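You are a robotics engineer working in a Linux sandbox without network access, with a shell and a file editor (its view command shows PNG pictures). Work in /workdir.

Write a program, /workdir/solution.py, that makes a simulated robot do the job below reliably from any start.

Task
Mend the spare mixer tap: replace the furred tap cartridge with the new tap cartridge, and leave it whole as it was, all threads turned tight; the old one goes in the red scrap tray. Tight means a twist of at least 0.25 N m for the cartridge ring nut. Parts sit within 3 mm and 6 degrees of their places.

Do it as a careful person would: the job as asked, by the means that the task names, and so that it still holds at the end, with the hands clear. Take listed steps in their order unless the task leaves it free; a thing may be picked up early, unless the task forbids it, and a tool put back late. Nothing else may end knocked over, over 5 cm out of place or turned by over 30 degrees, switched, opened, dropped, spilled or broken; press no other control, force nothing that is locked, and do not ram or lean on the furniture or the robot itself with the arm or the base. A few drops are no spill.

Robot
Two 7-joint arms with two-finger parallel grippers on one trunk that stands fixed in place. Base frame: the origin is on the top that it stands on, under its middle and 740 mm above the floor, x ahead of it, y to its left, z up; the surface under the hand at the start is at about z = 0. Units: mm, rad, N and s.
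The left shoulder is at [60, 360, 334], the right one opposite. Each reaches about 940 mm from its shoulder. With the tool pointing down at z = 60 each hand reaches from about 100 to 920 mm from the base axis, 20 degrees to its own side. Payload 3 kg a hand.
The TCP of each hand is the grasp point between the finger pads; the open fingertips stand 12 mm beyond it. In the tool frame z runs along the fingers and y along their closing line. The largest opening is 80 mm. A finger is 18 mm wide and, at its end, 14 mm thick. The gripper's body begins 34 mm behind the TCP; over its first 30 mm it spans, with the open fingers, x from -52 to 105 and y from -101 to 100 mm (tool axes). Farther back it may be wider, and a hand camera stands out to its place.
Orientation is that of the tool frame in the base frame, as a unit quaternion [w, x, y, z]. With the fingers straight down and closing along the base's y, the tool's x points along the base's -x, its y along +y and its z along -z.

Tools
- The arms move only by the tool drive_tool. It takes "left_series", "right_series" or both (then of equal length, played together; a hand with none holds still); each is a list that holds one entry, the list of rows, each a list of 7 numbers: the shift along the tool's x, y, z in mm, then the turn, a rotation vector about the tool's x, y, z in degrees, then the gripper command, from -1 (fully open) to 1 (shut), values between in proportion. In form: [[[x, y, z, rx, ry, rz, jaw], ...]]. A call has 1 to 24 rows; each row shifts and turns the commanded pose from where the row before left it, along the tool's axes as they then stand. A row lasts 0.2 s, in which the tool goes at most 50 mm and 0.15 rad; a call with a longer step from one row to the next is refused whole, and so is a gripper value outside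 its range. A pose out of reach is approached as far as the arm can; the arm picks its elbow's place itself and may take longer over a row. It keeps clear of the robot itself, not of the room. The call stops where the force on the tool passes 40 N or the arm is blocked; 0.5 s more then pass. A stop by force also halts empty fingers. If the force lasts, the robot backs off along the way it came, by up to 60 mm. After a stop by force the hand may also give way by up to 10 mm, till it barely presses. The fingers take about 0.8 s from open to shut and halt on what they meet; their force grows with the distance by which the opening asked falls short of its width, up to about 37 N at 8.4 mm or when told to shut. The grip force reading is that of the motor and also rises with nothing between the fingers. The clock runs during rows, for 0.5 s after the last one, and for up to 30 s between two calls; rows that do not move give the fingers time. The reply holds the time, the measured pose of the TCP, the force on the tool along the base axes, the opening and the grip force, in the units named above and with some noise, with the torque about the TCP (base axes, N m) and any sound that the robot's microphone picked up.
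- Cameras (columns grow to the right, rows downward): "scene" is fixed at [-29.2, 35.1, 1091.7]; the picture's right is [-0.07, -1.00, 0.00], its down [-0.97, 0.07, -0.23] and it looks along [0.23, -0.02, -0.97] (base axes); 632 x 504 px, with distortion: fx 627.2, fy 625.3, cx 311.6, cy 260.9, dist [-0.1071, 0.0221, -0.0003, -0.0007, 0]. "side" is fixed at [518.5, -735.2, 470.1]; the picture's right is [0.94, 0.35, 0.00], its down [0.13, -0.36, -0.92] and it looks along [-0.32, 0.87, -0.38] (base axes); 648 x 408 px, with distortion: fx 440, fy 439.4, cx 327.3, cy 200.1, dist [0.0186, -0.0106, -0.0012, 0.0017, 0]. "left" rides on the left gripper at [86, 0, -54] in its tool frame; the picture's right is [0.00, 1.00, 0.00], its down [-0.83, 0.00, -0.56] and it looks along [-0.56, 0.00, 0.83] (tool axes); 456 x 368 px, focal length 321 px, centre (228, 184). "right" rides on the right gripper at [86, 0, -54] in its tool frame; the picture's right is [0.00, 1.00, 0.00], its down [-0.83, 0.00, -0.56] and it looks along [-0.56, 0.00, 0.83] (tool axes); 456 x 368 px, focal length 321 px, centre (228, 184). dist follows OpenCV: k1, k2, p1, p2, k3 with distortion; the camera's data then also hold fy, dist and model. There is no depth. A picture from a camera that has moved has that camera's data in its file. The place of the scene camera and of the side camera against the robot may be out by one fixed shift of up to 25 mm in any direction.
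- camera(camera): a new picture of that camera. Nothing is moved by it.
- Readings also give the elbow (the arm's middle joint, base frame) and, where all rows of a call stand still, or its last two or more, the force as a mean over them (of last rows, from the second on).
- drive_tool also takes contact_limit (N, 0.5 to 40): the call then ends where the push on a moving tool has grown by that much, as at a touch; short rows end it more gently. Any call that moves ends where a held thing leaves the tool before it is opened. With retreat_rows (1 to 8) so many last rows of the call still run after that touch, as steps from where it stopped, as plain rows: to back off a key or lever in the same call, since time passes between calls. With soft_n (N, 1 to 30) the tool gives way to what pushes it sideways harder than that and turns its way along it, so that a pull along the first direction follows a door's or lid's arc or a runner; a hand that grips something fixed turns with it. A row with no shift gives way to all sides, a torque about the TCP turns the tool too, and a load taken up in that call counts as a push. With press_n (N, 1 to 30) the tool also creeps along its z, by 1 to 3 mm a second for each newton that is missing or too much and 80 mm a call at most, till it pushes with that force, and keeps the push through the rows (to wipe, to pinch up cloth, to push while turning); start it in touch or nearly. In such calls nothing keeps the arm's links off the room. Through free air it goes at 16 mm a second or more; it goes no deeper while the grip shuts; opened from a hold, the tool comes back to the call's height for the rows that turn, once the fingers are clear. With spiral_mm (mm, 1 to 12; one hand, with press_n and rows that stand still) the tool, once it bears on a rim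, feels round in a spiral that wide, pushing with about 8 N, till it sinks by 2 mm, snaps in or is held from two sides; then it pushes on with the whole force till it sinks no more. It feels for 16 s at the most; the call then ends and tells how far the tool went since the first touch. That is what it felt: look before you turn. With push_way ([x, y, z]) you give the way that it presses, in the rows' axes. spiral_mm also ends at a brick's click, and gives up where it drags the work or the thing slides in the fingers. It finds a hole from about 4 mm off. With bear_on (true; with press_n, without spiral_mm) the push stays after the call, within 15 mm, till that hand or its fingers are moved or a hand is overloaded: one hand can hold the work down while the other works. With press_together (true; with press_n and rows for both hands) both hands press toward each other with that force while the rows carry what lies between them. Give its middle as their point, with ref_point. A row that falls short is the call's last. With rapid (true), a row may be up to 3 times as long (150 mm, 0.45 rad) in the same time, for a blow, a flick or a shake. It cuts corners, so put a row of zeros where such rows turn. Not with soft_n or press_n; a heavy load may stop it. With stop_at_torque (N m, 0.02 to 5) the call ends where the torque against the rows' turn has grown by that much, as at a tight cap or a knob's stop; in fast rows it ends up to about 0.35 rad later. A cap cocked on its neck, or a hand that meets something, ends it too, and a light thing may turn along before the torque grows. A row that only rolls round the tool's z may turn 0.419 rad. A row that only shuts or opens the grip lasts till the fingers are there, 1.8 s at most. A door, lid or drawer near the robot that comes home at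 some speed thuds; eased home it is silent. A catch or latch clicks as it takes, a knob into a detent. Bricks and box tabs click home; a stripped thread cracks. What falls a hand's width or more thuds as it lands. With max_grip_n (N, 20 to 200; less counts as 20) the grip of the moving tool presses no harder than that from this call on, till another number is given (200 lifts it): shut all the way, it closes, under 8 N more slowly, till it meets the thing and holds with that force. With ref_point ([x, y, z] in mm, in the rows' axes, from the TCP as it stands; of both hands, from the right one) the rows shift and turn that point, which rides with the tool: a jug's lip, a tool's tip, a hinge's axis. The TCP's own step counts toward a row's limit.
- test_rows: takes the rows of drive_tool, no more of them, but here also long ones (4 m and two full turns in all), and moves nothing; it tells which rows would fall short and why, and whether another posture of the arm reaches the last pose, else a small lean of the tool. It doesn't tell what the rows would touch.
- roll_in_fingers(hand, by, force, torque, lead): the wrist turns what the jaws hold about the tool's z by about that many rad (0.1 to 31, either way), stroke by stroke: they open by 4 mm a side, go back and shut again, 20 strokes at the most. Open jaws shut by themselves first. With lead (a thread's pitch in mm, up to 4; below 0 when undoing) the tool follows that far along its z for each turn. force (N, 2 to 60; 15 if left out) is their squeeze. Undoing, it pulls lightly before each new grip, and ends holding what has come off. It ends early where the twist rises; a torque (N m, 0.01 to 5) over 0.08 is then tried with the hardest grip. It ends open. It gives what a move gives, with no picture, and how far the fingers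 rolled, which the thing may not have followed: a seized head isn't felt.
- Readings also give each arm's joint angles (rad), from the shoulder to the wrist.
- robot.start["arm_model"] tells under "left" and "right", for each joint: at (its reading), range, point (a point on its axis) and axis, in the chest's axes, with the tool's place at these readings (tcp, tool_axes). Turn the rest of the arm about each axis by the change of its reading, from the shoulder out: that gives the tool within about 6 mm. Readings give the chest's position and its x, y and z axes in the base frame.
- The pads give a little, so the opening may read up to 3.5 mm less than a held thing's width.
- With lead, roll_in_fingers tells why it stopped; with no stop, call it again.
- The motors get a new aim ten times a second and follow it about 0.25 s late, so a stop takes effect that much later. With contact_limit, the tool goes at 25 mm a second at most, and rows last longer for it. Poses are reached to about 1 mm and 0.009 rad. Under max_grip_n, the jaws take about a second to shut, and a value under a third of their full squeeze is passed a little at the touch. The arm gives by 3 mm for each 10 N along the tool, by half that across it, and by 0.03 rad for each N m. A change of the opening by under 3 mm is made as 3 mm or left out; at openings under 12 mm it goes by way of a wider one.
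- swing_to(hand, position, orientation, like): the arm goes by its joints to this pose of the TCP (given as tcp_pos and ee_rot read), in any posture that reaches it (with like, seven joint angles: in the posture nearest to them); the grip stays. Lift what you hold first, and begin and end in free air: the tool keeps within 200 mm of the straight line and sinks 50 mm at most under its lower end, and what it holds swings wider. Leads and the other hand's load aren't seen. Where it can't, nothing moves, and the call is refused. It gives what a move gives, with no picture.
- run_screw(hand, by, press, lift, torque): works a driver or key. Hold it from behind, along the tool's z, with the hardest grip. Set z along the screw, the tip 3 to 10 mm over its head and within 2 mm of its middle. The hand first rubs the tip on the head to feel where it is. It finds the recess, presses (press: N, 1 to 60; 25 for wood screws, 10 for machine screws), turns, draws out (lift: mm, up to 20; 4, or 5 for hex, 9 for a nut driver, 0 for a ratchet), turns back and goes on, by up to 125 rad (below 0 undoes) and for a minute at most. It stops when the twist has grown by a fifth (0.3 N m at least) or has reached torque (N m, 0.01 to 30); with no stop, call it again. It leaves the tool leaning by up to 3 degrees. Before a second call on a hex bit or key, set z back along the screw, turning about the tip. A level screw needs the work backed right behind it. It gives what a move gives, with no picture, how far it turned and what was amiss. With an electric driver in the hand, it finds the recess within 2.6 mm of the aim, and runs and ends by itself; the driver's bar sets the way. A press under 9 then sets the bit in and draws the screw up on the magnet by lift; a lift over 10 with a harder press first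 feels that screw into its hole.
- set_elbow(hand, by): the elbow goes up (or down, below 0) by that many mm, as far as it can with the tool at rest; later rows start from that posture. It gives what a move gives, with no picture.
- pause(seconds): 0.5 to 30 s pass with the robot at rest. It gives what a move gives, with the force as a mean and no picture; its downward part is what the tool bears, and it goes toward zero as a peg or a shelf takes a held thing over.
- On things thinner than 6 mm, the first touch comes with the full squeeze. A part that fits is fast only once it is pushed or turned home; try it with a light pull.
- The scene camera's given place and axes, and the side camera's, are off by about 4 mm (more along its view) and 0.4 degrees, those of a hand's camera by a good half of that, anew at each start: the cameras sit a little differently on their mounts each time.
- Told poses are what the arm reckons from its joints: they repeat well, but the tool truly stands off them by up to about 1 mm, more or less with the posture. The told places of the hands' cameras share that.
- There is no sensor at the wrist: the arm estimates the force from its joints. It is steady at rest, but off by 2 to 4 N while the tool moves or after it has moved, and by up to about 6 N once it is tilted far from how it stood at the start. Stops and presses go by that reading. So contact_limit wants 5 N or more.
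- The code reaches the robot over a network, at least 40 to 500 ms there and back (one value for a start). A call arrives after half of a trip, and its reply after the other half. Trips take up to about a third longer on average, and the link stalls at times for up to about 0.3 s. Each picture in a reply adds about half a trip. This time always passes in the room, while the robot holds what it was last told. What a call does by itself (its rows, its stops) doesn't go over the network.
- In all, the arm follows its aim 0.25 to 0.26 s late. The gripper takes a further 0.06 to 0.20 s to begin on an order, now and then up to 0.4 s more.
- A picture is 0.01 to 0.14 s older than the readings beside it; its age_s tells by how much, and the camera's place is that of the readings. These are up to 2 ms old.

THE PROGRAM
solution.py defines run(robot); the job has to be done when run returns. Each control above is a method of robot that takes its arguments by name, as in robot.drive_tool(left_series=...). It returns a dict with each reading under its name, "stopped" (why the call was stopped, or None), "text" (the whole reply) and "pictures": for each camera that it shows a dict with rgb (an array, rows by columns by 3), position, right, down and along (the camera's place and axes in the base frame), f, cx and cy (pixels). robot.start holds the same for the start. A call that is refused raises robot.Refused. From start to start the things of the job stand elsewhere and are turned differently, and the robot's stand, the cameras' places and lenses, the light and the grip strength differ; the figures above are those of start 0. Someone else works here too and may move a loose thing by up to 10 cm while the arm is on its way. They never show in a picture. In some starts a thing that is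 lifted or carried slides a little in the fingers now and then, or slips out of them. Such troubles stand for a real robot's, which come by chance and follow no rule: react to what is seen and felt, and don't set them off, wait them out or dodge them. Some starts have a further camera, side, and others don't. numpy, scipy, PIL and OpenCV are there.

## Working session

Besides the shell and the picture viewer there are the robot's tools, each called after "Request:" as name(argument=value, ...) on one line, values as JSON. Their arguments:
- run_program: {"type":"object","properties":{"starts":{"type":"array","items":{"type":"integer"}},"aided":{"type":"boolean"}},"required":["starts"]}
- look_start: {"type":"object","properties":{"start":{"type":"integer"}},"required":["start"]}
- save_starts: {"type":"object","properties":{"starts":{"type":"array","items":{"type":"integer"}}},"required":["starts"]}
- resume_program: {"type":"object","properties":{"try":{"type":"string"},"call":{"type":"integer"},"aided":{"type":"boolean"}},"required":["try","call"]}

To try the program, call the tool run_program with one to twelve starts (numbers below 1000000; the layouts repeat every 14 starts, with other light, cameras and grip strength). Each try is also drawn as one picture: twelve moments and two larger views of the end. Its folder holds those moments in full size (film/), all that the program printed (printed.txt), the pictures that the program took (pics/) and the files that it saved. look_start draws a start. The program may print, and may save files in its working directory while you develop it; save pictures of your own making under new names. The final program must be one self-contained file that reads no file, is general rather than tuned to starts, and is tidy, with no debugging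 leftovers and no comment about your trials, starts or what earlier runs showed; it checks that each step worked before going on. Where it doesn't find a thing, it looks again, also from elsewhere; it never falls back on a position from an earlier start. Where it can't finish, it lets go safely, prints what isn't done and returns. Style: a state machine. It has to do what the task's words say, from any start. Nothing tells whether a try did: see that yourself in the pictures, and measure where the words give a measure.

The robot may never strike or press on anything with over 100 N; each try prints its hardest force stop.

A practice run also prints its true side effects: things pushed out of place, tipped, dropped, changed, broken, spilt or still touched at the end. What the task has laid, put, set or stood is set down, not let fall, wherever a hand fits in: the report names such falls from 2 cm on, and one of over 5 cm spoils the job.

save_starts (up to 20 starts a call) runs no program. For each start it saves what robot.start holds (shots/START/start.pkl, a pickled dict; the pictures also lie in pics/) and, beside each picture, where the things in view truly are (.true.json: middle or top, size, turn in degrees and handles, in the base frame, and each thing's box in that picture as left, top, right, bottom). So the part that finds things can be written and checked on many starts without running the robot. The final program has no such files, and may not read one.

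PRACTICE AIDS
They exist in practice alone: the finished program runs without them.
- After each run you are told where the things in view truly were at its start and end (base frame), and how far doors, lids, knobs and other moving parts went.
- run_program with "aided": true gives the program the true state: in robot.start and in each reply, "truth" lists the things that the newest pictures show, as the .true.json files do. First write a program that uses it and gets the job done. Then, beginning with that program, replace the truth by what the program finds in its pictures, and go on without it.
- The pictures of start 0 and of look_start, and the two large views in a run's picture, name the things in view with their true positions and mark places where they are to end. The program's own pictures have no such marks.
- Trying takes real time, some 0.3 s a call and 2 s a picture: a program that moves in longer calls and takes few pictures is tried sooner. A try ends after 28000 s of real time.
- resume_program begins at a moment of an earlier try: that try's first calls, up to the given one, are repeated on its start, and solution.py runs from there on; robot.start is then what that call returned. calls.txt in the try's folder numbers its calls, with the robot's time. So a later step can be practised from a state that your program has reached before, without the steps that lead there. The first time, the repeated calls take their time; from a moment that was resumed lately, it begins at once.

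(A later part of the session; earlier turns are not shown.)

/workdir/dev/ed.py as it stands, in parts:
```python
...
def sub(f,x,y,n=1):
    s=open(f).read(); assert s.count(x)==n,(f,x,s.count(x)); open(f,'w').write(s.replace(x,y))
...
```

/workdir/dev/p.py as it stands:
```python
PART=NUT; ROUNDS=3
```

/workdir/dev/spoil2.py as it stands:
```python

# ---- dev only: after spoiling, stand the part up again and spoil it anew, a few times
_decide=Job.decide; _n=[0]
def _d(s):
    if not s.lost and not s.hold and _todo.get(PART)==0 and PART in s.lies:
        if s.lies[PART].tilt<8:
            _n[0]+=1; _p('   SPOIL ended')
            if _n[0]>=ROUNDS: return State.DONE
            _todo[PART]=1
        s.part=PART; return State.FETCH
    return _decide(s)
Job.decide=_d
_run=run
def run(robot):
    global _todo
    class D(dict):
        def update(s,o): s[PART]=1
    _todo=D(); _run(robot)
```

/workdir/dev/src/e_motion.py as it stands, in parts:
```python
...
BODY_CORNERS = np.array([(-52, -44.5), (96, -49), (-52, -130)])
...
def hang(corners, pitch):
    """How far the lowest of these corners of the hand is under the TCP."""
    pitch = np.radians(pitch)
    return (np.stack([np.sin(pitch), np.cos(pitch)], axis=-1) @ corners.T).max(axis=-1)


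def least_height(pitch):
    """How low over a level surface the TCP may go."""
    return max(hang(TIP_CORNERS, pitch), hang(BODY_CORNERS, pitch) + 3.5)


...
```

```bash
cd /workdir; cat dev/src/d_parts.py; cat dev/log.py dev/dbg.py dev/spoil.py dev/c.sh dev/s.sh dev/ed.py
```

```text
# ------------------------------------------------------------------------------------ shapes

CHANCE = 0.15           # the share of its edges that a thing may seem to show where it is not
MOUNT_ERROR = np.array([2.0, 2.0, 2.0, 0.2, 0.2, 0.2])


class Lie:
    """How a thing lies: the middle of its foot, and its axes (front, side, own up) as columns."""

    def __init__(self, foot, axes=np.eye(3)):
        self.foot, self.axes = np.array(foot, float), axes

    @classmethod
    def standing(cls, place, z=0.0, heading=0.0):
        return cls(point(place, z), np.stack([level(heading), level(heading + 90), UP], axis=1))

    @property
    def heading(self):
        return bearing(self.axes[:, 1]) - 90

    @property
    def tilt(self):
        return np.degrees(np.arccos(np.clip(self.axes[2, 2], -1, 1)))

    def at(self, points):
        return self.foot + np.asarray(points, float) @ self.axes.T

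    @classmethod
    def of_tool(cls, pose):
        return cls(pose[:3], tool_axes(pose))

    def local(self, points):
        return (points - self.foot) @ self.axes

    def out_of(self, frame):
        """This lie, given within that frame, as it is outside of it."""
        return Lie(frame.at(self.foot), frame.axes @ self.axes)

    def within(self, frame):
        return Lie(frame.local(self.foot), frame.axes.T @ self.axes)

    def nudged(self, change):
        """Turned about the origin by the last three numbers, and shifted by the first three."""
        return self.out_of(Lie(change[:3], Rotation.from_rotvec(change[3:], degrees=True).as_matrix()))


class Solid:
    """A profile of (radius, height) corners, swept round an upright axis or round a rectangle."""

    SPACING = 3.0

    def __init__(self, profile, half=(0.0, 0.0), ahead=0.0, slope=0.0):
        self.half, self.ahead, self.slope, self.base = np.array(half, float), ahead, slope, 0.0
        profile = np.array(profile, float)
        self.mask = np.zeros((600, 200), np.uint8)
        cv2.fillPoly(self.mask, [np.rint(4 * profile).astype(np.int32)], 1)
        self.mask = cv2.erode(self.mask, disc(2))

        arc = max(int(profile[:, 0].max() / 2.2), 5)
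        track = []              # place, outward direction, turn and straight length of each piece of the sweep
        for quarter, corner in enumerate([(1, 1), (-1, 1), (-1, -1), (1, -1)]):
            corner, side = point(self.half * corner, 0), 2 * half[quarter % 2]
            track += [(corner, 90 * (quarter + (n + 0.5) / arc), 90 / arc, 0) for n in range(arc)]
            pieces = int(np.ceil(side / (1.5 * self.SPACING)))
            track += [(corner + side * (n + 0.5) / pieces * level(90 * quarter + 180), 90 * quarter + 90, 0,
                       side / pieces) for n in range(pieces)]
        runs = np.diff(profile, axis=0)
        normals = unit(runs[:, ::-1] * [1, -1])
        edges = []              # place, run, the normals on either side, and whether it is a crease
        for place, angle, turn, straight in track:
            def swept(flat, aside=0.0):
                return flat[0] * level(angle + aside) + flat[1] * UP

            for corner, before, after in zip(profile[1:], normals, normals[1:]):
                run = (straight + corner[0] * np.radians(turn)) * level(angle + 90)
                edges.append((place + swept(corner), run, swept(before), swept(after), before @ after < 0.75))
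            for corner, run, normal in zip(profile, runs, normals) if turn else ():
                pieces = int(np.ceil(np.linalg.norm(run) / self.SPACING)) * (normal[0] > 0.2)
                edges += [(place + swept(corner + run * (n + 0.5) / pieces), swept(run) / pieces,
                           swept(normal, -turn / 2), swept(normal, turn / 2), False) for n in range(pieces)]
        self.places, self.runs, self.before, self.after, self.crease = map(np.array, zip(*edges))
        for vectors in (self.places, self.runs):
            vectors[:, 2] += slope * vectors[:, 0]
        self.places[:, 0] += ahead

    def lifted(self, height):
        solid = copy(self)
        solid.places, solid.base = self.places + height * UP, height
        return solid

    def holds(self, points):
        x, y, z = points[..., 0] - self.ahead, points[..., 1], points[..., 2] - self.base
        radius = np.hypot(np.maximum(abs(x) - self.half[0], 0), np.maximum(abs(y) - self.half[1], 0))
        cells = np.rint(4 * np.array([z - self.slope * x, radius])).astype(int)
        return self.mask[np.clip(cells[0], 0, 599), np.clip(cells[1], 0, 199)] & (cells[0] > 1)


class Outline:
    """The edges that a thing made of these solids shows in a view, when it lies so."""

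    def __init__(self, solids, lie, view):
        eye, places, runs = lie.local(view.origin), [], []
        for solid in solids:
            before, after = ((normals * (eye - solid.places)).sum(axis=1) > 0 for normals in (solid.before, solid.after))
            shown = (before != after) | (solid.crease & before)
            places.append(solid.places[shown])
            runs.append(solid.runs[shown])
        places, runs = np.vstack(places), np.vstack(runs)
        rays = places + np.geomspace(1, 140, 32)[:, None, None] * unit(eye - places)
        pixels = view.project(lie.at(places))
        shown = ~np.any([solid.holds(rays) for solid in solids], axis=(0, 1))
        shown &= ((pixels > 2) & (pixels < np.array(view.rgb.shape[1::-1]) - 3)).all(axis=1)
        run = (view.project(lie.at(places + runs)) - pixels)[shown] @ [1, 1j] + 1e-9
        spots = pixels[shown] @ [1, 1j]
        gaps = (spots[:, None] - spots) * abs(run) / run
        crowd = ((abs(gaps.real) <= abs(run) / 2) & (abs(gaps.imag) < 2)).sum(axis=1)
        self.view, self.places = view, places[shown]
        self.lengths, self.across = abs(run) / crowd, -np.conj(run) / run

    def found(self, points, blurred=False):
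        """How well the picture shows each piece of edge, if the pieces are at these points."""
        pixels = self.view.project(points)
        edges = ndimage.map_coordinates(self.view.edges[blurred], [pixels[..., 1], pixels[..., 0]], order=1)
        return (edges * self.across).real

    def match(self, points, blurred=False):
        return self.found(points, blurred) @ self.lengths

    def gain(self, lie):
        """The pixels of edge that the picture shows, beyond what it would by chance."""
        return self.match(lie.at(self.places)) - CHANCE * self.lengths.sum()

    def share(self, lie):
        """The share of the edges that the picture shows, among those of the direction that does worst."""
        weights = self.lengths * (1 + (self.across * np.exp(0.25j * np.pi * np.arange(8))[:, None]).real) ** 2
        return (weights @ self.found(lie.at(self.places)) / (weights.sum(axis=1) + 20)).min()


class Fit(NamedTuple):
    """A lie, the pixels of edge that speak for it, and the share of its edges in the view that shows it worst."""
    lie: Lie
    gain: float
    share: float


def best_of(fits):
    return max(fits, key=lambda found: found.gain * max(found.share, 0.01))


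def polish(values, outlines_at, cost):
    """Minimise a cost on the blurred edges and then on the fine ones, with the outlines renewed in between."""
    for blurred in (True, False, False):
        outlines = outlines_at(values)
        values = optimize.minimize(cost, values, (outlines, blurred), method="L-BFGS-B",
                                   options={"eps": 0.02, "maxiter": 25}).x
    return values, outlines


def fit(solids, lie, views, leeway, frame=None):
    """Bring the lie into line with the pictures, within the leeway for its shift and turn along the frame's axes."""
    frame, leeway = frame or Lie(lie.at(solids[0].places.mean(axis=0))), np.array(leeway, float)
    start, free = lie.within(frame), leeway > 0

    def moved(values):
        change = np.zeros(6)
        change[free] = values
        return start.nudged(change).out_of(frame)

    def cost(values, outlines, blurred):
        lie = moved(values)
        return 3 * ((values / leeway[free]) ** 2).sum() - sum(o.match(lie.at(o.places), blurred) for o in outlines)

    values, outlines = polish(np.zeros(free.sum()), lambda x: [Outline(solids, moved(x), view) for view in views], cost)
    lie = moved(values)
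    gain = sum(outline.gain(lie) for outline in outlines) - 3 * ((values / leeway[free]) ** 2).sum()
    return Fit(lie, gain, min(outline.share(lie) for outline in outlines))


def search(solids, lies, view, span, leeway):
    """Try each of these lies at level shifts within the span; fit the likeliest, and return the best fit."""
    steps = np.linspace(-span, span, int(span / 1.25) + 1)
    shifts = np.array([(x, y, 0) for x, y in product(steps, steps)])
    likely = []
    for lie in lies:
        outline = Outline(solids, lie, view)
        gains = outline.match(lie.at(outline.places) + shifts[:, None], True) - CHANCE / 2 * outline.lengths.sum()
        likely.append((gains.max(), Lie(lie.foot + shifts[gains.argmax()], lie.axes)))
    likely.sort(key=lambda item: -item[0])
    return best_of(fit(solids, lie, [view], leeway) for _, lie in likely[:6])


def calibrate(solids, lie, views):
    """From views all round a standing thing, find both where it stands and the error of the camera's mount."""
    def placed(values):
        for view in views:
            view.correct(values[3:])
        return Lie.standing(lie.foot[:2] + values[:2], 0.0, lie.heading + values[2])

    def cost(values, outlines, blurred):
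        lie = placed(values)
        return 10 * ((values[3:] / MOUNT_ERROR) ** 2).sum() - sum(o.match(lie.at(o.places), blurred) for o in outlines)

    values, _ = polish(np.zeros(9), lambda x: [Outline(solids, placed(x), view) for view in views], cost)
    return placed(values), values[3:]


# ------------------------------------------------------------------------------------- parts

class Part:
    """A round part. Its heights count from its foot."""

    def __init__(self, name, solids, seat, grips, balls, tipping, falls):
        self.name, self.solids = name, solids
        self.seat = seat                            # the height of its foot when it is home in the tap
        self.grips = grips                          # heights at which the TCP may hold it, with its width there
        self.grip, self.width = grips[0]
        self.balls = np.array(balls, float)         # x, y, z, radius: they enclose it
        self.tipping = tipping                      # the tilt up to which it falls back on its foot
        self.falls = falls                          # how else it may rest: roll, dip, headings worth trying
        self.middle = self.balls[0, :3]
        self.skin = np.vstack([solid.places for solid in solids])

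    def lowest(self, lie):
        return lie.at(self.skin)[:, 2].min()

    def rests(self, place, z):
        """The ways in which it may rest at a place, on a level surface at height z."""
        for roll, dip, headings in [(0, 0, 48 if len(self.solids) > 1 else 1)] + self.falls:
            for heading in np.arange(headings) * 360 / headings:
                lie = Lie((0, 0, 0), Rotation.from_euler("xyz", [roll, dip, heading], degrees=True).as_matrix())
                yield Lie(point(place - lie.at(self.middle), z - self.lowest(lie)), lie.axes)


TAP = [Solid([(0, 18), (26.8, 18), (23.2, 22), (23.2, 78.2), (20.5, 78.2), (20.5, 94.5), (19, 94.5), (19, 61), (0, 61)]),
       Solid([(0, 0), (1, 0), (1, 6.5), (0, 6.5)], half=(77.9, 57.7)),
       Solid([(0, 6.5), (11.9, 6.5), (11.9, 13), (10.7, 16.1), (8.1, 17.9), (0, 18)], half=(37.4, 33))]
CARTRIDGE = [(17.4, 34.3), (16.6, 35.1), (12, 35.1), (12, 47.8), (10.8, 49), (4.7, 49), (4.7, 66), (3.6, 67.5), (0, 68)]
LEVER = Part("lever",
             [Solid([(0, 0), (20.7, 0), (20.4, 22.4), (17.2, 24.8), (12, 26.8), (0, 27.5)]),
              Solid([(0, 22.5), (9.2, 22.5), (10.7, 24), (10.7, 25.3), (9.2, 26.8), (0, 26.8)],
                    half=(28.4, 0), ahead=49.1, slope=0.12)],
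             seat=113.5, grips=[(14.3, 42.0), (4.0, 42.0)], tipping=42, falls=[(180, -3, 48), (90, 7, 48), (-90, 7, 48)],
             balls=[(0, 0, 14, 24), (38, 0, 24, 13), (58, 0, 26, 13), (78, 0, 28, 13)])
NUT = Part("ring nut",
           [Solid([(21.5, 13.5), (21.5, 0), (24.7, 0), (24.9, 11), (23.6, 16), (20.5, 20.5), (17, 24), (12.5, 24.5),
                   (12.5, 13.5), (21.5, 13.5), (21.5, 13)])],
           seat=84.0, grips=[(13.3, 50.0), (8.0, 50.0)], tipping=57, falls=[(180, 0, 1), (90, 0, 24)], balls=[(0, 0, 12, 27)])
OLD = Part("old cartridge", [Solid([(0, 0), (16.5, 0), (17.4, 1.1)] + CARTRIDGE)],
           seat=61.0, grips=[(50.3, 24.0), (52.8, 24.0), (20.0, 35.0)], tipping=28, falls=[(90, 0, 36)],
           balls=[(0, 0, 18, 23), (0, 0, 54, 20)])
NEW = Part("new cartridge", [Solid([(0, 0), (16.5, 0), (17.3, 1.1), (17.3, 8.7), (17.4, 8.7)] + CARTRIDGE)],
           seat=OLD.seat, grips=OLD.grips, tipping=OLD.tipping, falls=OLD.falls, balls=OLD.balls)
MOUTH, STEM_TOP = 95.0, 129.0
THREAD_PITCH, THREAD_TURN = 1.5, 1080.0


def assembly(parts):
    """The tap with these parts in their places."""
    return TAP + [solid.lifted(part.seat) for part in parts for solid in part.solids]




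# ---- dev only
import pickle, time as _time
np.set_printoptions(precision=1, suppress=True, linewidth=220)
OFFLINE=False
class Spy:
    """Wraps the robot: prints each call, saves pictures with truth."""
    def __init__(s, robot, verbose=True):
        s.r=robot; s.start=robot.start; s.last=robot.start; s.Refused=robot.Refused; s.n=0; s.tag=''; s.log=[]; s.verbose=verbose
        s.truth={t['name']:t for t in robot.start.get('truth') or []}
        if not OFFLINE: pickle.dump(dict(robot.start),open('replay.pkl','wb'))
    def __getattr__(s,name):
        def call(**kw):
            try: r=getattr(s.r,name)(**kw)
            except s.Refused as e:
                _p('   REFUSED',name,e); raise
            s.n+=1
            q=dict(r); q['pictures']={c:dict(p,rgb=cv2.imencode('.png',p['rgb'])[1]) for c,p in (r.get('pictures') or {}).items()}
            if not OFFLINE:
                with open('replay.pkl','ab') as o: pickle.dump((name,kw,q),o)
            if name=='camera':
                c=kw['camera']; p=dict(r['pictures'][c]); p['rgb']=cv2.imencode('.png',p['rgb'][...,::-1])[1]
                for t in r.get('truth') or []: s.truth[t['name']]=t
                import sys; f=sys._getframe(1); st=[]
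                while f and len(st)<4: st.append(f.f_code.co_name); f=f.f_back
                rec=dict(n=s.n,cam=c,tag=s.tag,stack=st,pic=p,truth=r.get('truth'),rd={k:v for k,v in s.last.items() if k not in('pictures','truth','arm_model')})
                if not OFFLINE:
                    with open('log.pkl','ab') as o: pickle.dump(rec,o)
                if True: _p(f'  {s.n} pic {c} {st[1:3]}',' | '.join(f"{t['name'][:6]} {[int(v) for v in t['centre']]} {t['yaw']:.0f} {t['tilt']}" for t in r.get('truth') or [] if any(k in t['name'] for k in('cartridge','lever'))))
            elif name=='test_rows':
                bad=[v for k,v in r.items() if 'fall short' in k and v]
                if bad: _p(f'  {s.n} test short',str(bad)[:150])
            else:
                s.last=r; h=kw.get('hand') or ('left' if 'left_series' in kw else 'right')
                ex=[l for l in r['text'].split('\n') if not l.startswith(('chest','left_','right_','t:','right joints','left joints','stopped'))]
                R=Rotation.from_quat(np.roll(r[h+'_ee_rot'],-1)).as_matrix(); yaw=bearing(R[:,1])-90; pit=np.degrees(np.arctan2(R[:,2]@level(yaw),-R[2,2]))
                _p(f"  {s.n} {name[:5]} {h[0]} t{r['t']:.0f} {np.array(r[h+'_tcp_pos'])} {wrap(yaw):.1f} {pit:.1f} F{np.array(r.get(h+'_mean force',r[h+'_wrist_force']))} Mz{r[h+'_ft_torque'][2]} o{r[h+'_opening']} g{r[h+'_gripper_force']:.0f} q3 {r[h+'_joint angles'][2]:.1f}",(r['stopped'] or '')[:60],str(ex)[:120] if ex else '')
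            return r
        return call

# ---- dev only
VERBOSE=False
NAMES={LEVER:'mixer lever',NUT:'cartridge ring nut',OLD:'furred tap cartridge',NEW:'new tap cartridge'}
def _p(*a): open('dbg.txt','a').write(' '.join(str(x) for x in a)+'\n')
_fit=fit
def _wrap(name,cls=Job):
    f=getattr(cls,name)
    def g(s,*a,**k):
        n=s.robot.n; r=f(s,*a,**k)
        ex=''
        if name=='see_held': ex=f'{s.hold.lie.foot} up {s.hold.upright_pitch:.1f}'
        if name=='see_tap': ex=f'{r.foot-s.tap.foot}'
        if name in('see_again','confirm'): l=r if name=='confirm' else s.lies.get(a[0]); ex=f'{a[0].name} {l.foot} h{l.heading:.0f} t{l.tilt:.0f}' if l else ''
        if name=='guesses': ex=str([(f.foot.round().tolist(),round(f.tilt)) for f in r])
        if name=='see_on_tap': ex=f'{r.foot} {r.heading:.1f}' if r else 'none'
        _p('   ',s.robot.n,name,r if isinstance(r,(bool,np.bool_)) else '',ex,f'share {LAST[0].share:.2f}' if cls is Job else ''); return r
    setattr(cls,name,g)
LAST=[Fit(None,0,0)]
def fit(*a,**k):
    LAST[0]=_fit(*a,**k); return LAST[0]
for _n in 'see_held see_on_tap see_again confirm guesses check_seat shows_in_tray'.split(): _wrap(_n)
for _n in 'roll make_room'.split(): _wrap(_n,Arm)
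_yw=Job.yaw_window
def _y(s,*a): r=_yw(s,*a); _p('    window',a,np.array(r)); return r
Job.yaw_window=_y
def _state(name):
    f=getattr(Job,name)
    def g(s):
        if name!='decide':
            _p(s.robot.n,f"t{s.robot.last['t']:.0f}",name.upper(),s.part.name if s.part else '',s.arm.side if s.arm else '')
            try: open(f'job{s.robot.n}.pkl','wb').write(pickle.dumps(dict(state=name,screwed=s.screwed,scrapped=s.scrapped,fitted=[p.name for p in s.fitted]))) if False else None
            except Exception: pass
        return f(s)
    setattr(Job,name,g)
for _s in State:
    if _s is not State.DONE: _state(_s.name.lower())
def run(robot):
    Job(Spy(robot,VERBOSE)).run()
_rl=Job.rate_lever_turns
def _r(s): r=_rl(s); _p('    lever turns',r); return r
Job.rate_lever_turns=_r
_bo=best_of
def best_of(f): LAST[0]=_bo(f); return LAST[0]

# ---- dev only: tip a part out of the hand, to practise recoveries
import random as _random
_park=Job.park; _mount=Job.mount; _todo={}
def _spoil(s):
    part=s.part
    if _todo.get(part) and abs(s.hold.upright_pitch)<15:
        _todo[part]=0; arm=s.arm; pitch=SP[part]; places,room=s.free_places(); places=places[room>np.percentile(room,60)]
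        P=np.array([pose_at(p,SZ[part],y,pitch) for p in places[::7] for y in range(0,360,30)])
        pose=arm.reach(P,arm.cost(P,30)+apart(P,s.tap.foot)/20+_rng.uniform(0,10,len(P)),0)
        _p('   SPOIL',part.name,pose)
        if pose is None: return None
        s.hold=None; arm.load=NO_LOAD; arm.jaws(80,80,80,80); arm.move(raised(arm.pose,80))
        return s.lose(part,arm.pose)
Job.park=lambda s: _spoil(s) or _park(s)
Job.mount=lambda s: _spoil(s) or _mount(s)
def run(robot):
    global _rng,SP,SZ
    _rng=np.random.default_rng(int(robot.start['pictures']['scene']['rgb'].sum())); _todo.update({LEVER:1,NUT:1,NEW:1})
    SP={NEW:-75,NUT:_rng.choice([-85,-105]),LEVER:_rng.choice([-90,-105])}; SZ={NEW:62,NUT:75 if SP[NUT]>-100 else 125,LEVER:125}
    j=Job(Spy(robot)); j.TROUBLES=12; j.STEPS=110; j.run()
#!/bin/bash
grep -v -E '^  [0-9]+ (drive|pic|set_e|swing|test)' /workdir/runs/$1*/dbg.txt | cut -c1-${2:-150}
#!/bin/bash
# s.sh RUN : one-line story of each try
for d in /workdir/runs/$1*; do echo == $(basename $d); grep -E 'SPOIL|DROPPED|confirm [ a-z]* \[|GIVE_UP|RESCUE|make_room True|see_held.* up -?([3-9][0-9]|1[0-9][0-9])\.' $d/dbg.txt | sed -E 's/ +/ /g; s/ share.*//; s/\[.*\] h-?[0-9]+//; s/confirm //; s/see_held.*up/up/; s/(SPOIL|DROPPED) ([a-z ]*) \[.*/\1 \2/; s/ cartridge//; s/ring //' | tr '\n' ';' | cut -c1-${2:-800}; echo; done
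a='/workdir/dev/src/a_head.py'; b='/workdir/dev/src/b_view.py'; c='/workdir/dev/src/c_survey.py'
d='/workdir/dev/src/d_parts.py'; e='/workdir/dev/src/e_motion.py'; j='/workdir/dev/src/f_job.py'
def sub(f,x,y,n=1):
    s=open(f).read(); assert s.count(x)==n,(f,x,s.count(x)); open(f,'w').write(s.replace(x,y))
def between(f,x,y,new):
    s=open(f).read(); assert s.count(x)==1,(x,s.count(x)); i=s.index(x); k=s.index(y,i+len(x)); open(f,'w').write(s[:i]+new+s[k:])
```

Request:
run_program(starts=[42,43,48], aided=true)

```text
start 42: the program ran to its end; ended at 314 s after 179 calls; force stops 0; side effects: none; picture: runs/045_start42/film.png
truly, at the start (base frame, mm): new tap cartridge middle [171.0, -4.0, 34.0], turned -99.0 degrees; cartridge ring nut middle [260.0, 240.0, 96.0], turned -180.0 degrees; mixer lever middle [260.0, 274.0, 129.0], turned -180.0 degrees; scrap dish top [255.0, -260.0, 4.0], turned -90.0 degrees; leaflet middle [572.0, 45.0, 133.0], turned -94.0 degrees; hobby tool box lid middle [684.0, 590.0, 167.0], turned to -0.0 degrees (shut 0.0, open 105.0); third socket switch middle [809.0, -305.0, 287.0], turned to -7.0 degrees (shut -7.0, open 7.0); fourth socket switch middle [809.0, -335.0, 287.0], turned to 7.0 degrees (shut -7.0, open 7.0); hobby tool box middle [685.0, 590.0, 62.0], turned -90.0 degrees
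truly, at the end (base frame, mm): new tap cartridge middle [171.0, -4.0, 34.0], turned -99.0 degrees; cartridge ring nut middle [267.0, 21.0, 13.0], turned 115.0 degrees; mixer lever middle [340.0, 101.0, 16.0], turned 142.0 degrees; furred tap cartridge middle [260.0, 240.0, 95.0], turned 180.0 degrees; scrap dish top [255.0, -260.0, 4.0], turned -90.0 degrees; fourth socket switch middle [809.0, -335.0, 287.0], turned to 7.0 degrees (shut -7.0, open 7.0); third socket switch middle [809.0, -305.0, 287.0], turned to -7.0 degrees (shut -7.0, open 7.0)
truly, parts that move: hobby tool box lid turns from 0 (shut) to 105 (open) degrees: -0 at the start, -0 to -0 on the way, -0 at the end; third socket switch turns from -7 (shut) to 7 (open) degrees: -7 at the start, -7 to -7 on the way, -7 at the end; fourth socket switch turns from -7 (shut) to 7 (open) degrees: 7 at the start, 7 to 7 on the way, 7 at the end
Looking for the ring nut.
Looking for the ring nut.
Giving up: there is no room for the ring nut.
Not done: the old cartridge is not in the tray; the new cartridge is not fitted; the ring nut is not fitted; the lever is not fitted

start 43: the program ran to its end; ended at 347 s after 178 calls; force stops 0; side effects: none; picture: runs/045_start43/film.png
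truly, at the start (base frame, mm): new tap cartridge middle [250.0, 476.0, 34.0], turned -90.0 degrees; cartridge ring nut middle [354.0, 339.0, 96.0], turned 135.0 degrees; mixer lever middle [377.0, 363.0, 129.0], turned 135.0 degrees; furred tap cartridge middle [354.0, 339.0, 95.0], turned 135.0 degrees; scrap dish top [162.0, 190.0, 4.0], turned 37.0 degrees; leaflet middle [380.0, 26.0, 133.0], turned -134.0 degrees
truly, at the end (base frame, mm): new tap cartridge middle [250.0, 476.0, 34.0], turned -90.0 degrees; cartridge ring nut middle [524.0, 496.0, 13.0], turned -112.0 degrees; mixer lever middle [419.0, 588.0, 16.0], turned 126.0 degrees; furred tap cartridge middle [353.0, 339.0, 95.0], turned 135.0 degrees; scrap dish top [162.0, 190.0, 4.0], turned 37.0 degrees; third socket switch middle [356.0, -434.0, 287.0], turned to -7.0 degrees (shut -7.0, open 7.0); fourth socket switch middle [335.0, -455.0, 287.0], turned to 7.0 degrees (shut -7.0, open 7.0); leaflet middle [380.0, 26.0, 133.0], turned -134.0 degrees; hobby tool box lid middle [901.0, 287.0, 167.0], turned to -0.0 degrees (shut 0.0, open 105.0); hobby tool box middle [902.0, 286.0, 62.0], turned -135.0 degrees
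truly, parts that move: third socket switch turns from -7 (shut) to 7 (open) degrees: -7 at the start, -7 to -7 on the way, -7 at the end; fourth socket switch turns from -7 (shut) to 7 (open) degrees: 7 at the start, 7 to 7 on the way, 7 at the end; hobby tool box lid turns from 0 (shut) to 105 (open) degrees: -0 at the start, -0 to -0 on the way, -0 at the end

start 48: the program ran to its end; ended at 315 s after 167 calls; force stops 0; side effects: none; picture: runs/045_start48/film.png
truly, at the start (base frame, mm): new tap cartridge middle [193.0, -54.0, 34.0], turned -52.0 degrees; cartridge ring nut middle [260.0, 140.0, 96.0], turned -180.0 degrees; mixer lever middle [260.0, 174.0, 129.0], turned -180.0 degrees; scrap dish top [255.0, -360.0, 4.0], turned -90.0 degrees; fourth socket switch middle [809.0, -435.0, 287.0], turned to 7.0 degrees (shut -7.0, open 7.0); leaflet middle [564.0, 37.0, 133.0], turned -98.0 degrees; hobby tool box lid middle [684.0, 490.0, 167.0], turned to -0.0 degrees (shut 0.0, open 105.0)
truly, at the end (base frame, mm): new tap cartridge middle [193.0, -54.0, 34.0], turned -52.0 degrees; cartridge ring nut middle [428.0, -298.0, 13.0], turned 26.0 degrees; mixer lever middle [353.0, 361.0, 16.0], turned -178.0 degrees; furred tap cartridge middle [260.0, 140.0, 95.0], turned -180.0 degrees; scrap dish top [255.0, -360.0, 4.0], turned -90.0 degrees; fourth socket switch middle [809.0, -435.0, 287.0], turned to 7.0 degrees (shut -7.0, open 7.0); third socket switch middle [809.0, -405.0, 287.0], turned to -7.0 degrees (shut -7.0, open 7.0)
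truly, parts that move: fourth socket switch turns from -7 (shut) to 7 (open) degrees: 7 at the start, 7 to 7 on the way, 7 at the end; hobby tool box lid turns from 0 (shut) to 105 (open) degrees: -0 at the start, -0 to -0 on the way, -0 at the end; third socket switch turns from -7 (shut) to 7 (open) degrees: -7 at the start, -7 to -7 on the way, -7 at the end
Looking for the ring nut.
Giving up: there is no room for the ring nut.
Not done: the old cartridge is not in the tray; the new cartridge is not fitted; the ring nut is not fitted; the lever is not fitted
```

```bash
cd /workdir; dev/s.sh 045; dev/c.sh 045_start42 170 | tail -45; dev/c.sh 045_start48 170 | tail -25
```

```text
== 045_start42
 SPOIL nut; 140 nut  t180; 156 nut  t180; 170 up -192.0;170 t284 GIVE_UP nut right;

== 045_start43
 SPOIL nut None; SPOIL ended; SPOIL nut None; SPOIL ended; SPOIL nut None; SPOIL ended;

== 045_start48
 SPOIL nut; 149 nut  t180; 159 up -144.1;159 t283 GIVE_UP nut right;

0 t0 SURVEY  
18 t52 MEASURE_TAP  right
    window (225, 140, 80) [ 46.3 186.3]
    window (175, 140, 80) [ 46.3 186.3]
    window (97.3, 120, 66.0) [ 56.5 176.5]
    lever turns [ 0.9  2.5  1.3  4.1  2.3 80.  44.9 80.  31.3 80. ]
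51 t78 FETCH lever right
    55 see_on_tap  [261.3 240.3 113.5] -269.7 share 0.45
    55 see_again True lever [261.1 239.8 113.5] h-270 t0 share 0.45
    59 see_held  [ 0.  -1.4 12.6] up -0.1 share 0.04
59 t96 PARK lever right
    63 see_held  [ 0.  -1.2 14.4] up -0.1 share 0.13
67 t115 UNSCREW ring nut right
    126 see_held  [ 1.1 -0.3 13.8] up 0.0 share 0.06
   SPOIL ring nut [ 272. -106.   75.   60.  -85.]
132 t233 SEARCH ring nut right
    136 guesses  [([294.0, -75.0, 24.0], 180), ([248.0, 49.0, 25.0], 90), ([428.0, -132.0, 25.0], 90)] share 0.03
    140 confirm  ring nut [294.1 -75.1  24.5] h-180 t180 share 0.47
140 t244 FETCH ring nut right
    145 see_again True ring nut [293.9 -75.3  24.5] h-180 t180 share 0.35
    147 see_again False ring nut [293.9 -75.3  24.5] h-180 t180 share -0.02
148 t255 SEARCH ring nut right
    152 guesses  [([262.0, 12.0, 24.0], 180), ([477.0, -150.0, 25.0], 90), ([282.0, -219.0, 29.0], 90)] share 0.22
    156 confirm  ring nut [261.8  13.2  24.5] h-181 t180 share 0.46
156 t264 FETCH ring nut right
    162 see_again True ring nut [266.4  11.7  24.5] h-181 t180 share 0.32
    166 see_again True ring nut [262.3  13.   24.5] h-183 t180 share 0.41
    170 see_held  [ 0.9 -1.  -6.4] up -192.0 share 0.11
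170 t284 PARK ring nut right
170 t284 GIVE_UP ring nut right
170 t284 PARK ring nut right
0 t0 SURVEY  
18 t53 MEASURE_TAP  right
    window (225, 140, 80) [ 42.8 182.8]
    window (175, 140, 80) [ 42.8 182.8]
    window (97.3, 120, 66.0) [ 53.1 173.1]
    lever turns [ 1.1  2.7  1.5  4.3  2.1 80.  48.4 80.  34.8 80. ]
52 t83 FETCH lever right
    56 see_on_tap  [261.5 139.7 113. ] -269.9 share 0.38
    56 see_again True lever [261.1 139.6 113.5] h90 t0 share 0.38
    60 see_held  [ 0.1 -1.  14.3] up 0.1 share -0.06
60 t101 PARK lever right
    65 see_held  [ 0.1 -1.3 14.3] up 0.1 share 0.09
70 t123 UNSCREW ring nut right
    132 see_held  [ 0.7 -0.6 12.9] up -0.0 share 0.11
   SPOIL ring nut [ 392. -262.   75.  330.  -85.]
141 t256 SEARCH ring nut right
    145 guesses  [([414.0, -275.0, 24.0], 180), ([406.0, -110.0, 25.0], 90), ([538.0, -339.0, 25.0], 90)] share 0.29
    149 confirm  ring nut [ 414.8 -275.    24.5] h-180 t180 share 0.49
149 t268 FETCH ring nut right
    153 see_again True ring nut [ 415.4 -274.6   24.5] h-183 t180 share 0.43
    155 see_again True ring nut [ 416.3 -275.9   24.5] h-183 t180 share 0.28
    159 see_held  [-1.4  0.2 -2.8] up -144.1 share -0.06
159 t283 PARK ring nut right
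159 t283 GIVE_UP ring nut right
159 t283 PARK ring nut right
```

```bash
cd /workdir/dev; cat > /tmp/x.py <<'E'
from ed import *
sub(e,"hang(BODY_CORNERS, pitch) + 3.5)","hang(BODY_CORNERS, pitch) + 4.5)")
E
PYTHONPATH=. python3 /tmp/x.py; cat replay.py rb.py t31.py; cd ..; dev/build.sh dev/log.py dev/dbg.py dev/spoil.py dev/spoil2.py dev/p.py
```

```text
"""replay a run's recorded replies through its own (or the present) program, up to call n; returns the Job"""
import pickle,glob,cv2,numpy as np,os,sys
class End(BaseException): pass
def replay(run,n,own=True,quiet=True):
    d=glob.glob(f'/workdir/runs/{run}*')[0]; G={'__name__':'sol'}
    exec(open(d+'/solution.py' if own else '/workdir/solution.py').read(),G); G['OFFLINE']=True
    G['_p']=(lambda *a:None) if quiet else print
    f=open(d+'/replay.pkl','rb')
    class R:
        start=pickle.load(f); k=0
        class Refused(Exception): pass
        def __getattr__(s,name):
            def call(**kw):
                if s.k>=n:
                    if s.free: return {}
                    raise End
                nm,k0,r=pickle.load(f); s.k+=1
                assert nm==name,(s.k,nm,name)
                for p in r['pictures'].values(): p['rgb']=cv2.imdecode(p['rgb'],1)
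                return r
            return call
    r=R(); r.free=False; jobs=[]; init=G['Job'].__init__
    def ini(s,robot): jobs.append(s); init(s,robot)
    G['Job'].__init__=ini
    try: G['run'](r)
    except End: pass
    r.free=True
    return jobs[0],G
"""rebuild a Job's room from a run's picture log"""
import sys,pickle; sys.path.insert(0,'/workdir/dev')
from lg import *
exec(''.join(open(f).read() for f in sorted(glob.glob('/workdir/dev/src/[a-y]_*.py'))))
np.set_printoptions(precision=0,suppress=True,linewidth=220)
def rebuild(run):
    n=int(run.split('start')[1])
    class R:
        start=pickle.load(open(f'/workdir/shots/{n}/start.pkl','rb')); Refused=Exception
        def test_rows(**k): return {}
    J=Job(R); rs=recs(run); P=R.start['pictures']
    sv=[r for r in rs if r['stack'][1] in('survey',)]; mt=[r for r in rs if r['stack'][1]=='measure_tap']
    J.overheads=[View(r['pic']) for r in sv if r['cam']=='scene']+[View(P['scene'])]
    J.close_views=[View(P['left']),View(P['right'])]+[View(r['pic']) for r in sv if r['cam']!='scene']
    J.spot_layout(); rough=J.tap.foot
    t={x['name']:x for x in mt[0]['truth']}
    J.place_tap(Lie.standing(t['cartridge ring nut']['centre'],0,t['mixer lever']['yaw']-90)); J.measured=True
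    J.overheads+=[View(r['pic']) for r in mt if r['cam']=='scene']
    for v in J.overheads: v.origin=v.told_origin+J.tap.foot-rough
    J.close_views+=[View(r['pic']) for r in mt if r['cam']!='scene']
    J.spot_layout(); J.worker=J.arm=J.arms[0]
    o=J.arms[1]; out=np.sign(o.shoulder[1])
    o.pose=o.aloft(out*np.clip(abs(wrap(bearing(o.shoulder-J.tap.foot)))-10,80,150) if apart(J.tap.foot,o.shoulder)<420 else out*30.)
    return J
def maps(J):
    def im(a): return cv2.applyColorMap(np.clip(a*2,0,255).astype(np.uint8),cv2.COLORMAP_VIRIDIS)[::-1,::-1]
    ims=[im(J.room.to_wall),im(J.room.to_clutter[0]),im(J.room.to_clutter[6]),im(J.room.to_clutter[12])]
    ims+=[J.overheads[0].from_above(J.overheads[0].rgb,GRID).astype(np.uint8)[::-1,::-1,::-1],(255*J.overheads[0].from_above(J.overheads[0].table,GRID)).astype(np.uint8)[::-1,::-1,None].repeat(3,2)]
    cv2.imwrite('m1.png',np.vstack([np.hstack(ims[:2]),np.hstack(ims[2:4]),np.hstack(ims[4:])]))
from rb import *
J=rebuild('039_start42'); J.lever_costs=np.zeros(10)
import time
for part in (NUT,LEVER,NEW):
  for roll,dip,_ in [(0,0,0)]+part.falls[:2]:
    lie=Lie((0,0,0),Rotation.from_euler('xyz',[roll,dip,30],degrees=True).as_matrix()); lie=Lie((400,-100,-part.lowest(lie)),lie.axes); J.note(part,lie)
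    t=time.time(); P,W,C=J.grasps(part,lie); t=time.time()-t; seen=set()
    for i in np.argsort(C):
        k=(round(P[i][2]),P[i][4])
        if k in seen or len(seen)>2: continue
        seen.add(k); h=Hold(part,lie.within(Lie.of_tool(P[i]))); p,c=h.best_pitch()
        print(part.name,roll,'z %.0f p0 %.0f cost %.0f -> p1 %.0f tilt %.0f fall %.0f'%(P[i][2],P[i][4],C[i],p,abs(p-h.upright_pitch),h.fall(p)),'%.1fs'%t)
1926 solution.py
```

Request:
run_program(starts=[42,48,44,45], aided=true)

```text
start 42: the program ran to its end; ended at 684 s after 685 calls; force stops 0; side effects: none; picture: runs/046_start42/film.png
truly, at the start (base frame, mm): new tap cartridge middle [171.0, -4.0, 34.0], turned -99.0 degrees; cartridge ring nut middle [260.0, 240.0, 96.0], turned -180.0 degrees; mixer lever middle [260.0, 274.0, 129.0], turned -180.0 degrees; scrap dish top [255.0, -260.0, 4.0], turned -90.0 degrees; leaflet middle [572.0, 45.0, 133.0], turned -94.0 degrees; hobby tool box lid middle [684.0, 590.0, 167.0], turned to -0.0 degrees (shut 0.0, open 105.0); third socket switch middle [809.0, -305.0, 287.0], turned to -7.0 degrees (shut -7.0, open 7.0); fourth socket switch middle [809.0, -335.0, 287.0], turned to 7.0 degrees (shut -7.0, open 7.0); hobby tool box middle [685.0, 590.0, 62.0], turned -90.0 degrees
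truly, at the end (base frame, mm): 
truly, parts that move: hobby tool box lid turns from 0 (shut) to 105 (open) degrees: -0 at the start, -0 to -0 on the way, -0 at the end; third socket switch turns from -7 (shut) to 7 (open) degrees: -7 at the start, -7 to -7 on the way, -7 at the end; fourth socket switch turns from -7 (shut) to 7 (open) degrees: 7 at the start, 7 to 7 on the way, 7 at the end
fetch: the part has slipped
Looking for the lever.
Looking for the ring nut.
Looking for the ring nut.
Looking for the ring nut.
Looking for the ring nut.
park: the right arm was stopped: out of reach
Giving up: there is no room for the ring nut.
Not done: the old cartridge is not in the tray; the new cartridge is not fitted; the ring nut is not fitted; the lever is not fitted

start 48: the program ran to its end; ended at 628 s after 384 calls; force stops 0; side effects: none; picture: runs/046_start48/film.png
truly, at the start (base frame, mm): new tap cartridge middle [193.0, -54.0, 34.0], turned -52.0 degrees; cartridge ring nut middle [260.0, 140.0, 96.0], turned -180.0 degrees; mixer lever middle [260.0, 174.0, 129.0], turned -180.0 degrees; scrap dish top [255.0, -360.0, 4.0], turned -90.0 degrees; fourth socket switch middle [809.0, -435.0, 287.0], turned to 7.0 degrees (shut -7.0, open 7.0); leaflet middle [564.0, 37.0, 133.0], turned -98.0 degrees; hobby tool box lid middle [684.0, 490.0, 167.0], turned to -0.0 degrees (shut 0.0, open 105.0)
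truly, at the end (base frame, mm): new tap cartridge middle [193.0, -54.0, 34.0], turned -52.0 degrees; cartridge ring nut middle [306.0, -11.0, 13.0], turned 99.0 degrees; mixer lever middle [353.0, 360.0, 16.0], turned -178.0 degrees; furred tap cartridge middle [260.0, 141.0, 95.0], turned -180.0 degrees; scrap dish top [255.0, -360.0, 4.0], turned -90.0 degrees; leaflet middle [564.0, 37.0, 133.0], turned -98.0 degrees; red scrap tray middle [255.0, -360.0, 13.0], turned -90.0 degrees
truly, parts that move: fourth socket switch turns from -7 (shut) to 7 (open) degrees: 7 at the start, 7 to 7 on the way, 7 at the end; hobby tool box lid turns from 0 (shut) to 105 (open) degrees: -0 at the start, -0 to -0 on the way, -0 at the end; third socket switch turns from -7 (shut) to 7 (open) degrees: -7 at the start, -7 to -7 on the way, -7 at the end
Looking for the ring nut.
Looking for the ring nut.
Looking for the ring nut.
Looking for the ring nut.
Looking for the ring nut.
Looking for the ring nut.
Looking for the ring nut.
Looking for the ring nut.
Looking for the ring nut.
Looking for the ring nut.
Looking for the ring nut.
park: the right arm was stopped: stopped in row 20 (right hand): the arm was blocked (forearm on something outside); the commanded pose is now the measured one

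start 44: the program ran to its end; ended at 541 s after 304 calls; force stops 0; side effects: none; picture: runs/046_start44/film.png
truly, at the start (base frame, mm): new tap cartridge middle [336.0, 303.0, 34.0], turned -82.0 degrees; cartridge ring nut middle [210.0, 290.0, 96.0], turned 180.0 degrees; mixer lever middle [210.0, 324.0, 129.0], turned 180.0 degrees; scrap dish top [205.0, -210.0, 4.0], turned -90.0 degrees; hobby tool box lid middle [634.0, 640.0, 167.0], turned to -0.0 degrees (shut 0.0, open 105.0); leaflet middle [547.0, 103.0, 133.0], turned -82.0 degrees; hobby tool box middle [635.0, 640.0, 62.0], turned -90.0 degrees; third socket switch middle [758.0, -255.0, 287.0], turned to -7.0 degrees (shut -7.0, open 7.0)
truly, at the end (base frame, mm): new tap cartridge middle [336.0, 303.0, 34.0], turned -82.0 degrees; cartridge ring nut middle [184.0, -27.0, 13.0], turned 2.0 degrees; mixer lever middle [287.0, 154.0, 16.0], turned 126.0 degrees; furred tap cartridge middle [210.0, 290.0, 95.0], turned 180.0 degrees; scrap dish top [205.0, -210.0, 4.0], turned -90.0 degrees; red scrap tray middle [205.0, -210.0, 13.0], turned -90.0 degrees; leaflet middle [547.0, 103.0, 133.0], turned -82.0 degrees
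truly, parts that move: hobby tool box lid turns from 0 (shut) to 105 (open) degrees: -0 at the start, -0 to -0 on the way, -0 at the end; third socket switch turns from -7 (shut) to 7 (open) degrees: -7 at the start, -7 to -7 on the way, -7 at the end; fourth socket switch turns from -7 (shut) to 7 (open) degrees: 7 at the start, 7 to 7 on the way, 7 at the end
Looking for the ring nut.
Looking for the ring nut.
Looking for the ring nut.
Looking for the ring nut.
Looking for the ring nut.
Looking for the ring nut.

start 45: the program ran to its end; ended at 493 s after 304 calls; force stops 0; side effects: none; picture: runs/046_start45/film.png
truly, at the start (base frame, mm): new tap cartridge middle [148.0, 132.0, 34.0], turned -26.0 degrees; cartridge ring nut middle [210.0, 290.0, 96.0], turned 180.0 degrees; mixer lever middle [210.0, 324.0, 129.0], turned 180.0 degrees; scrap dish top [205.0, -210.0, 4.0], turned -90.0 degrees; hobby tool box lid middle [634.0, 640.0, 167.0], turned to -0.0 degrees (shut 0.0, open 105.0); leaflet middle [515.0, 194.0, 133.0], turned -78.0 degrees; hobby tool box middle [635.0, 640.0, 62.0], turned -90.0 degrees
truly, at the end (base frame, mm): new tap cartridge middle [148.0, 132.0, 34.0], turned -26.0 degrees; cartridge ring nut middle [393.0, -157.0, 13.0], turned 81.0 degrees; mixer lever middle [316.0, 132.0, 16.0], turned 106.0 degrees; furred tap cartridge middle [210.0, 290.0, 95.0], turned 180.0 degrees; scrap dish top [205.0, -210.0, 4.0], turned -90.0 degrees; red scrap tray middle [205.0, -210.0, 13.0], turned -90.0 degrees; leaflet middle [516.0, 198.0, 133.0], turned -77.0 degrees
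truly, parts that move: hobby tool box lid turns from 0 (shut) to 105 (open) degrees: -0 at the start, -0 to -0 on the way, -0 at the end; fourth socket switch turns from -7 (shut) to 7 (open) degrees: 7 at the start, 7 to 7 on the way, 7 at the end; third socket switch turns from -7 (shut) to 7 (open) degrees: -7 at the start, -7 to -7 on the way, -7 at the end
Looking for the ring nut.
Looking for the ring nut.
Looking for the ring nut.
Looking for the ring nut.
Looking for the ring nut.
Looking for the ring nut.
```

```bash
cd /workdir; dev/s.sh 046
```

```text
== 046_start42
 142 lever  t0; SPOIL nut; 235 nut  t180; 255 nut  t180; 269 up -143.9; 275 up -143.9; 282 make_room True ; 290 nut  t0; SPOIL ended; SPOIL nut; 318 nut  t180; 328 up -144.2; 343 make_room True ; 348 up -144.2; 438 make_room True ;537 t635 GIVE_UP nut right;

== 046_start44
 SPOIL nut; 171 nut  t180; 183 up -144.0; 187 up -144.0; 200 nut  t0; SPOIL ended; SPOIL nut; 226 nut  t180; 236 up -144.0; 240 up -144.0; 253 nut  t0; SPOIL ended; SPOIL nut; 276 nut  t180; 288 up -143.7; 292 up -143.7; 304 nut  t0; SPOIL ended;

== 046_start45
 SPOIL nut; 169 nut  t180; 179 up -144.0; 184 up -144.0; 198 nut  t0; SPOIL ended; SPOIL nut; 222 nut  t180; 233 up -144.0; 239 up -144.0; 251 nut  t0; SPOIL ended; SPOIL nut; 277 nut  t180; 287 up -143.9; 292 up -143.9; 304 nut  t0; SPOIL ended;

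== 046_start48
 SPOIL nut; 146 nut  t180; 164 nut  t180; 182 nut  t180; 200 nut  t180; 217 nut  t180; 236 nut  t180; 254 nut  t180; 273 nut  t180; 285 up -144.1; 291 up -144.1; 306 nut  t0; SPOIL ended; SPOIL nut; 330 nut  t180; 342 up -144.0; 347 up -144.0; 360 nut  t0; SPOIL ended; SPOIL ended;
```

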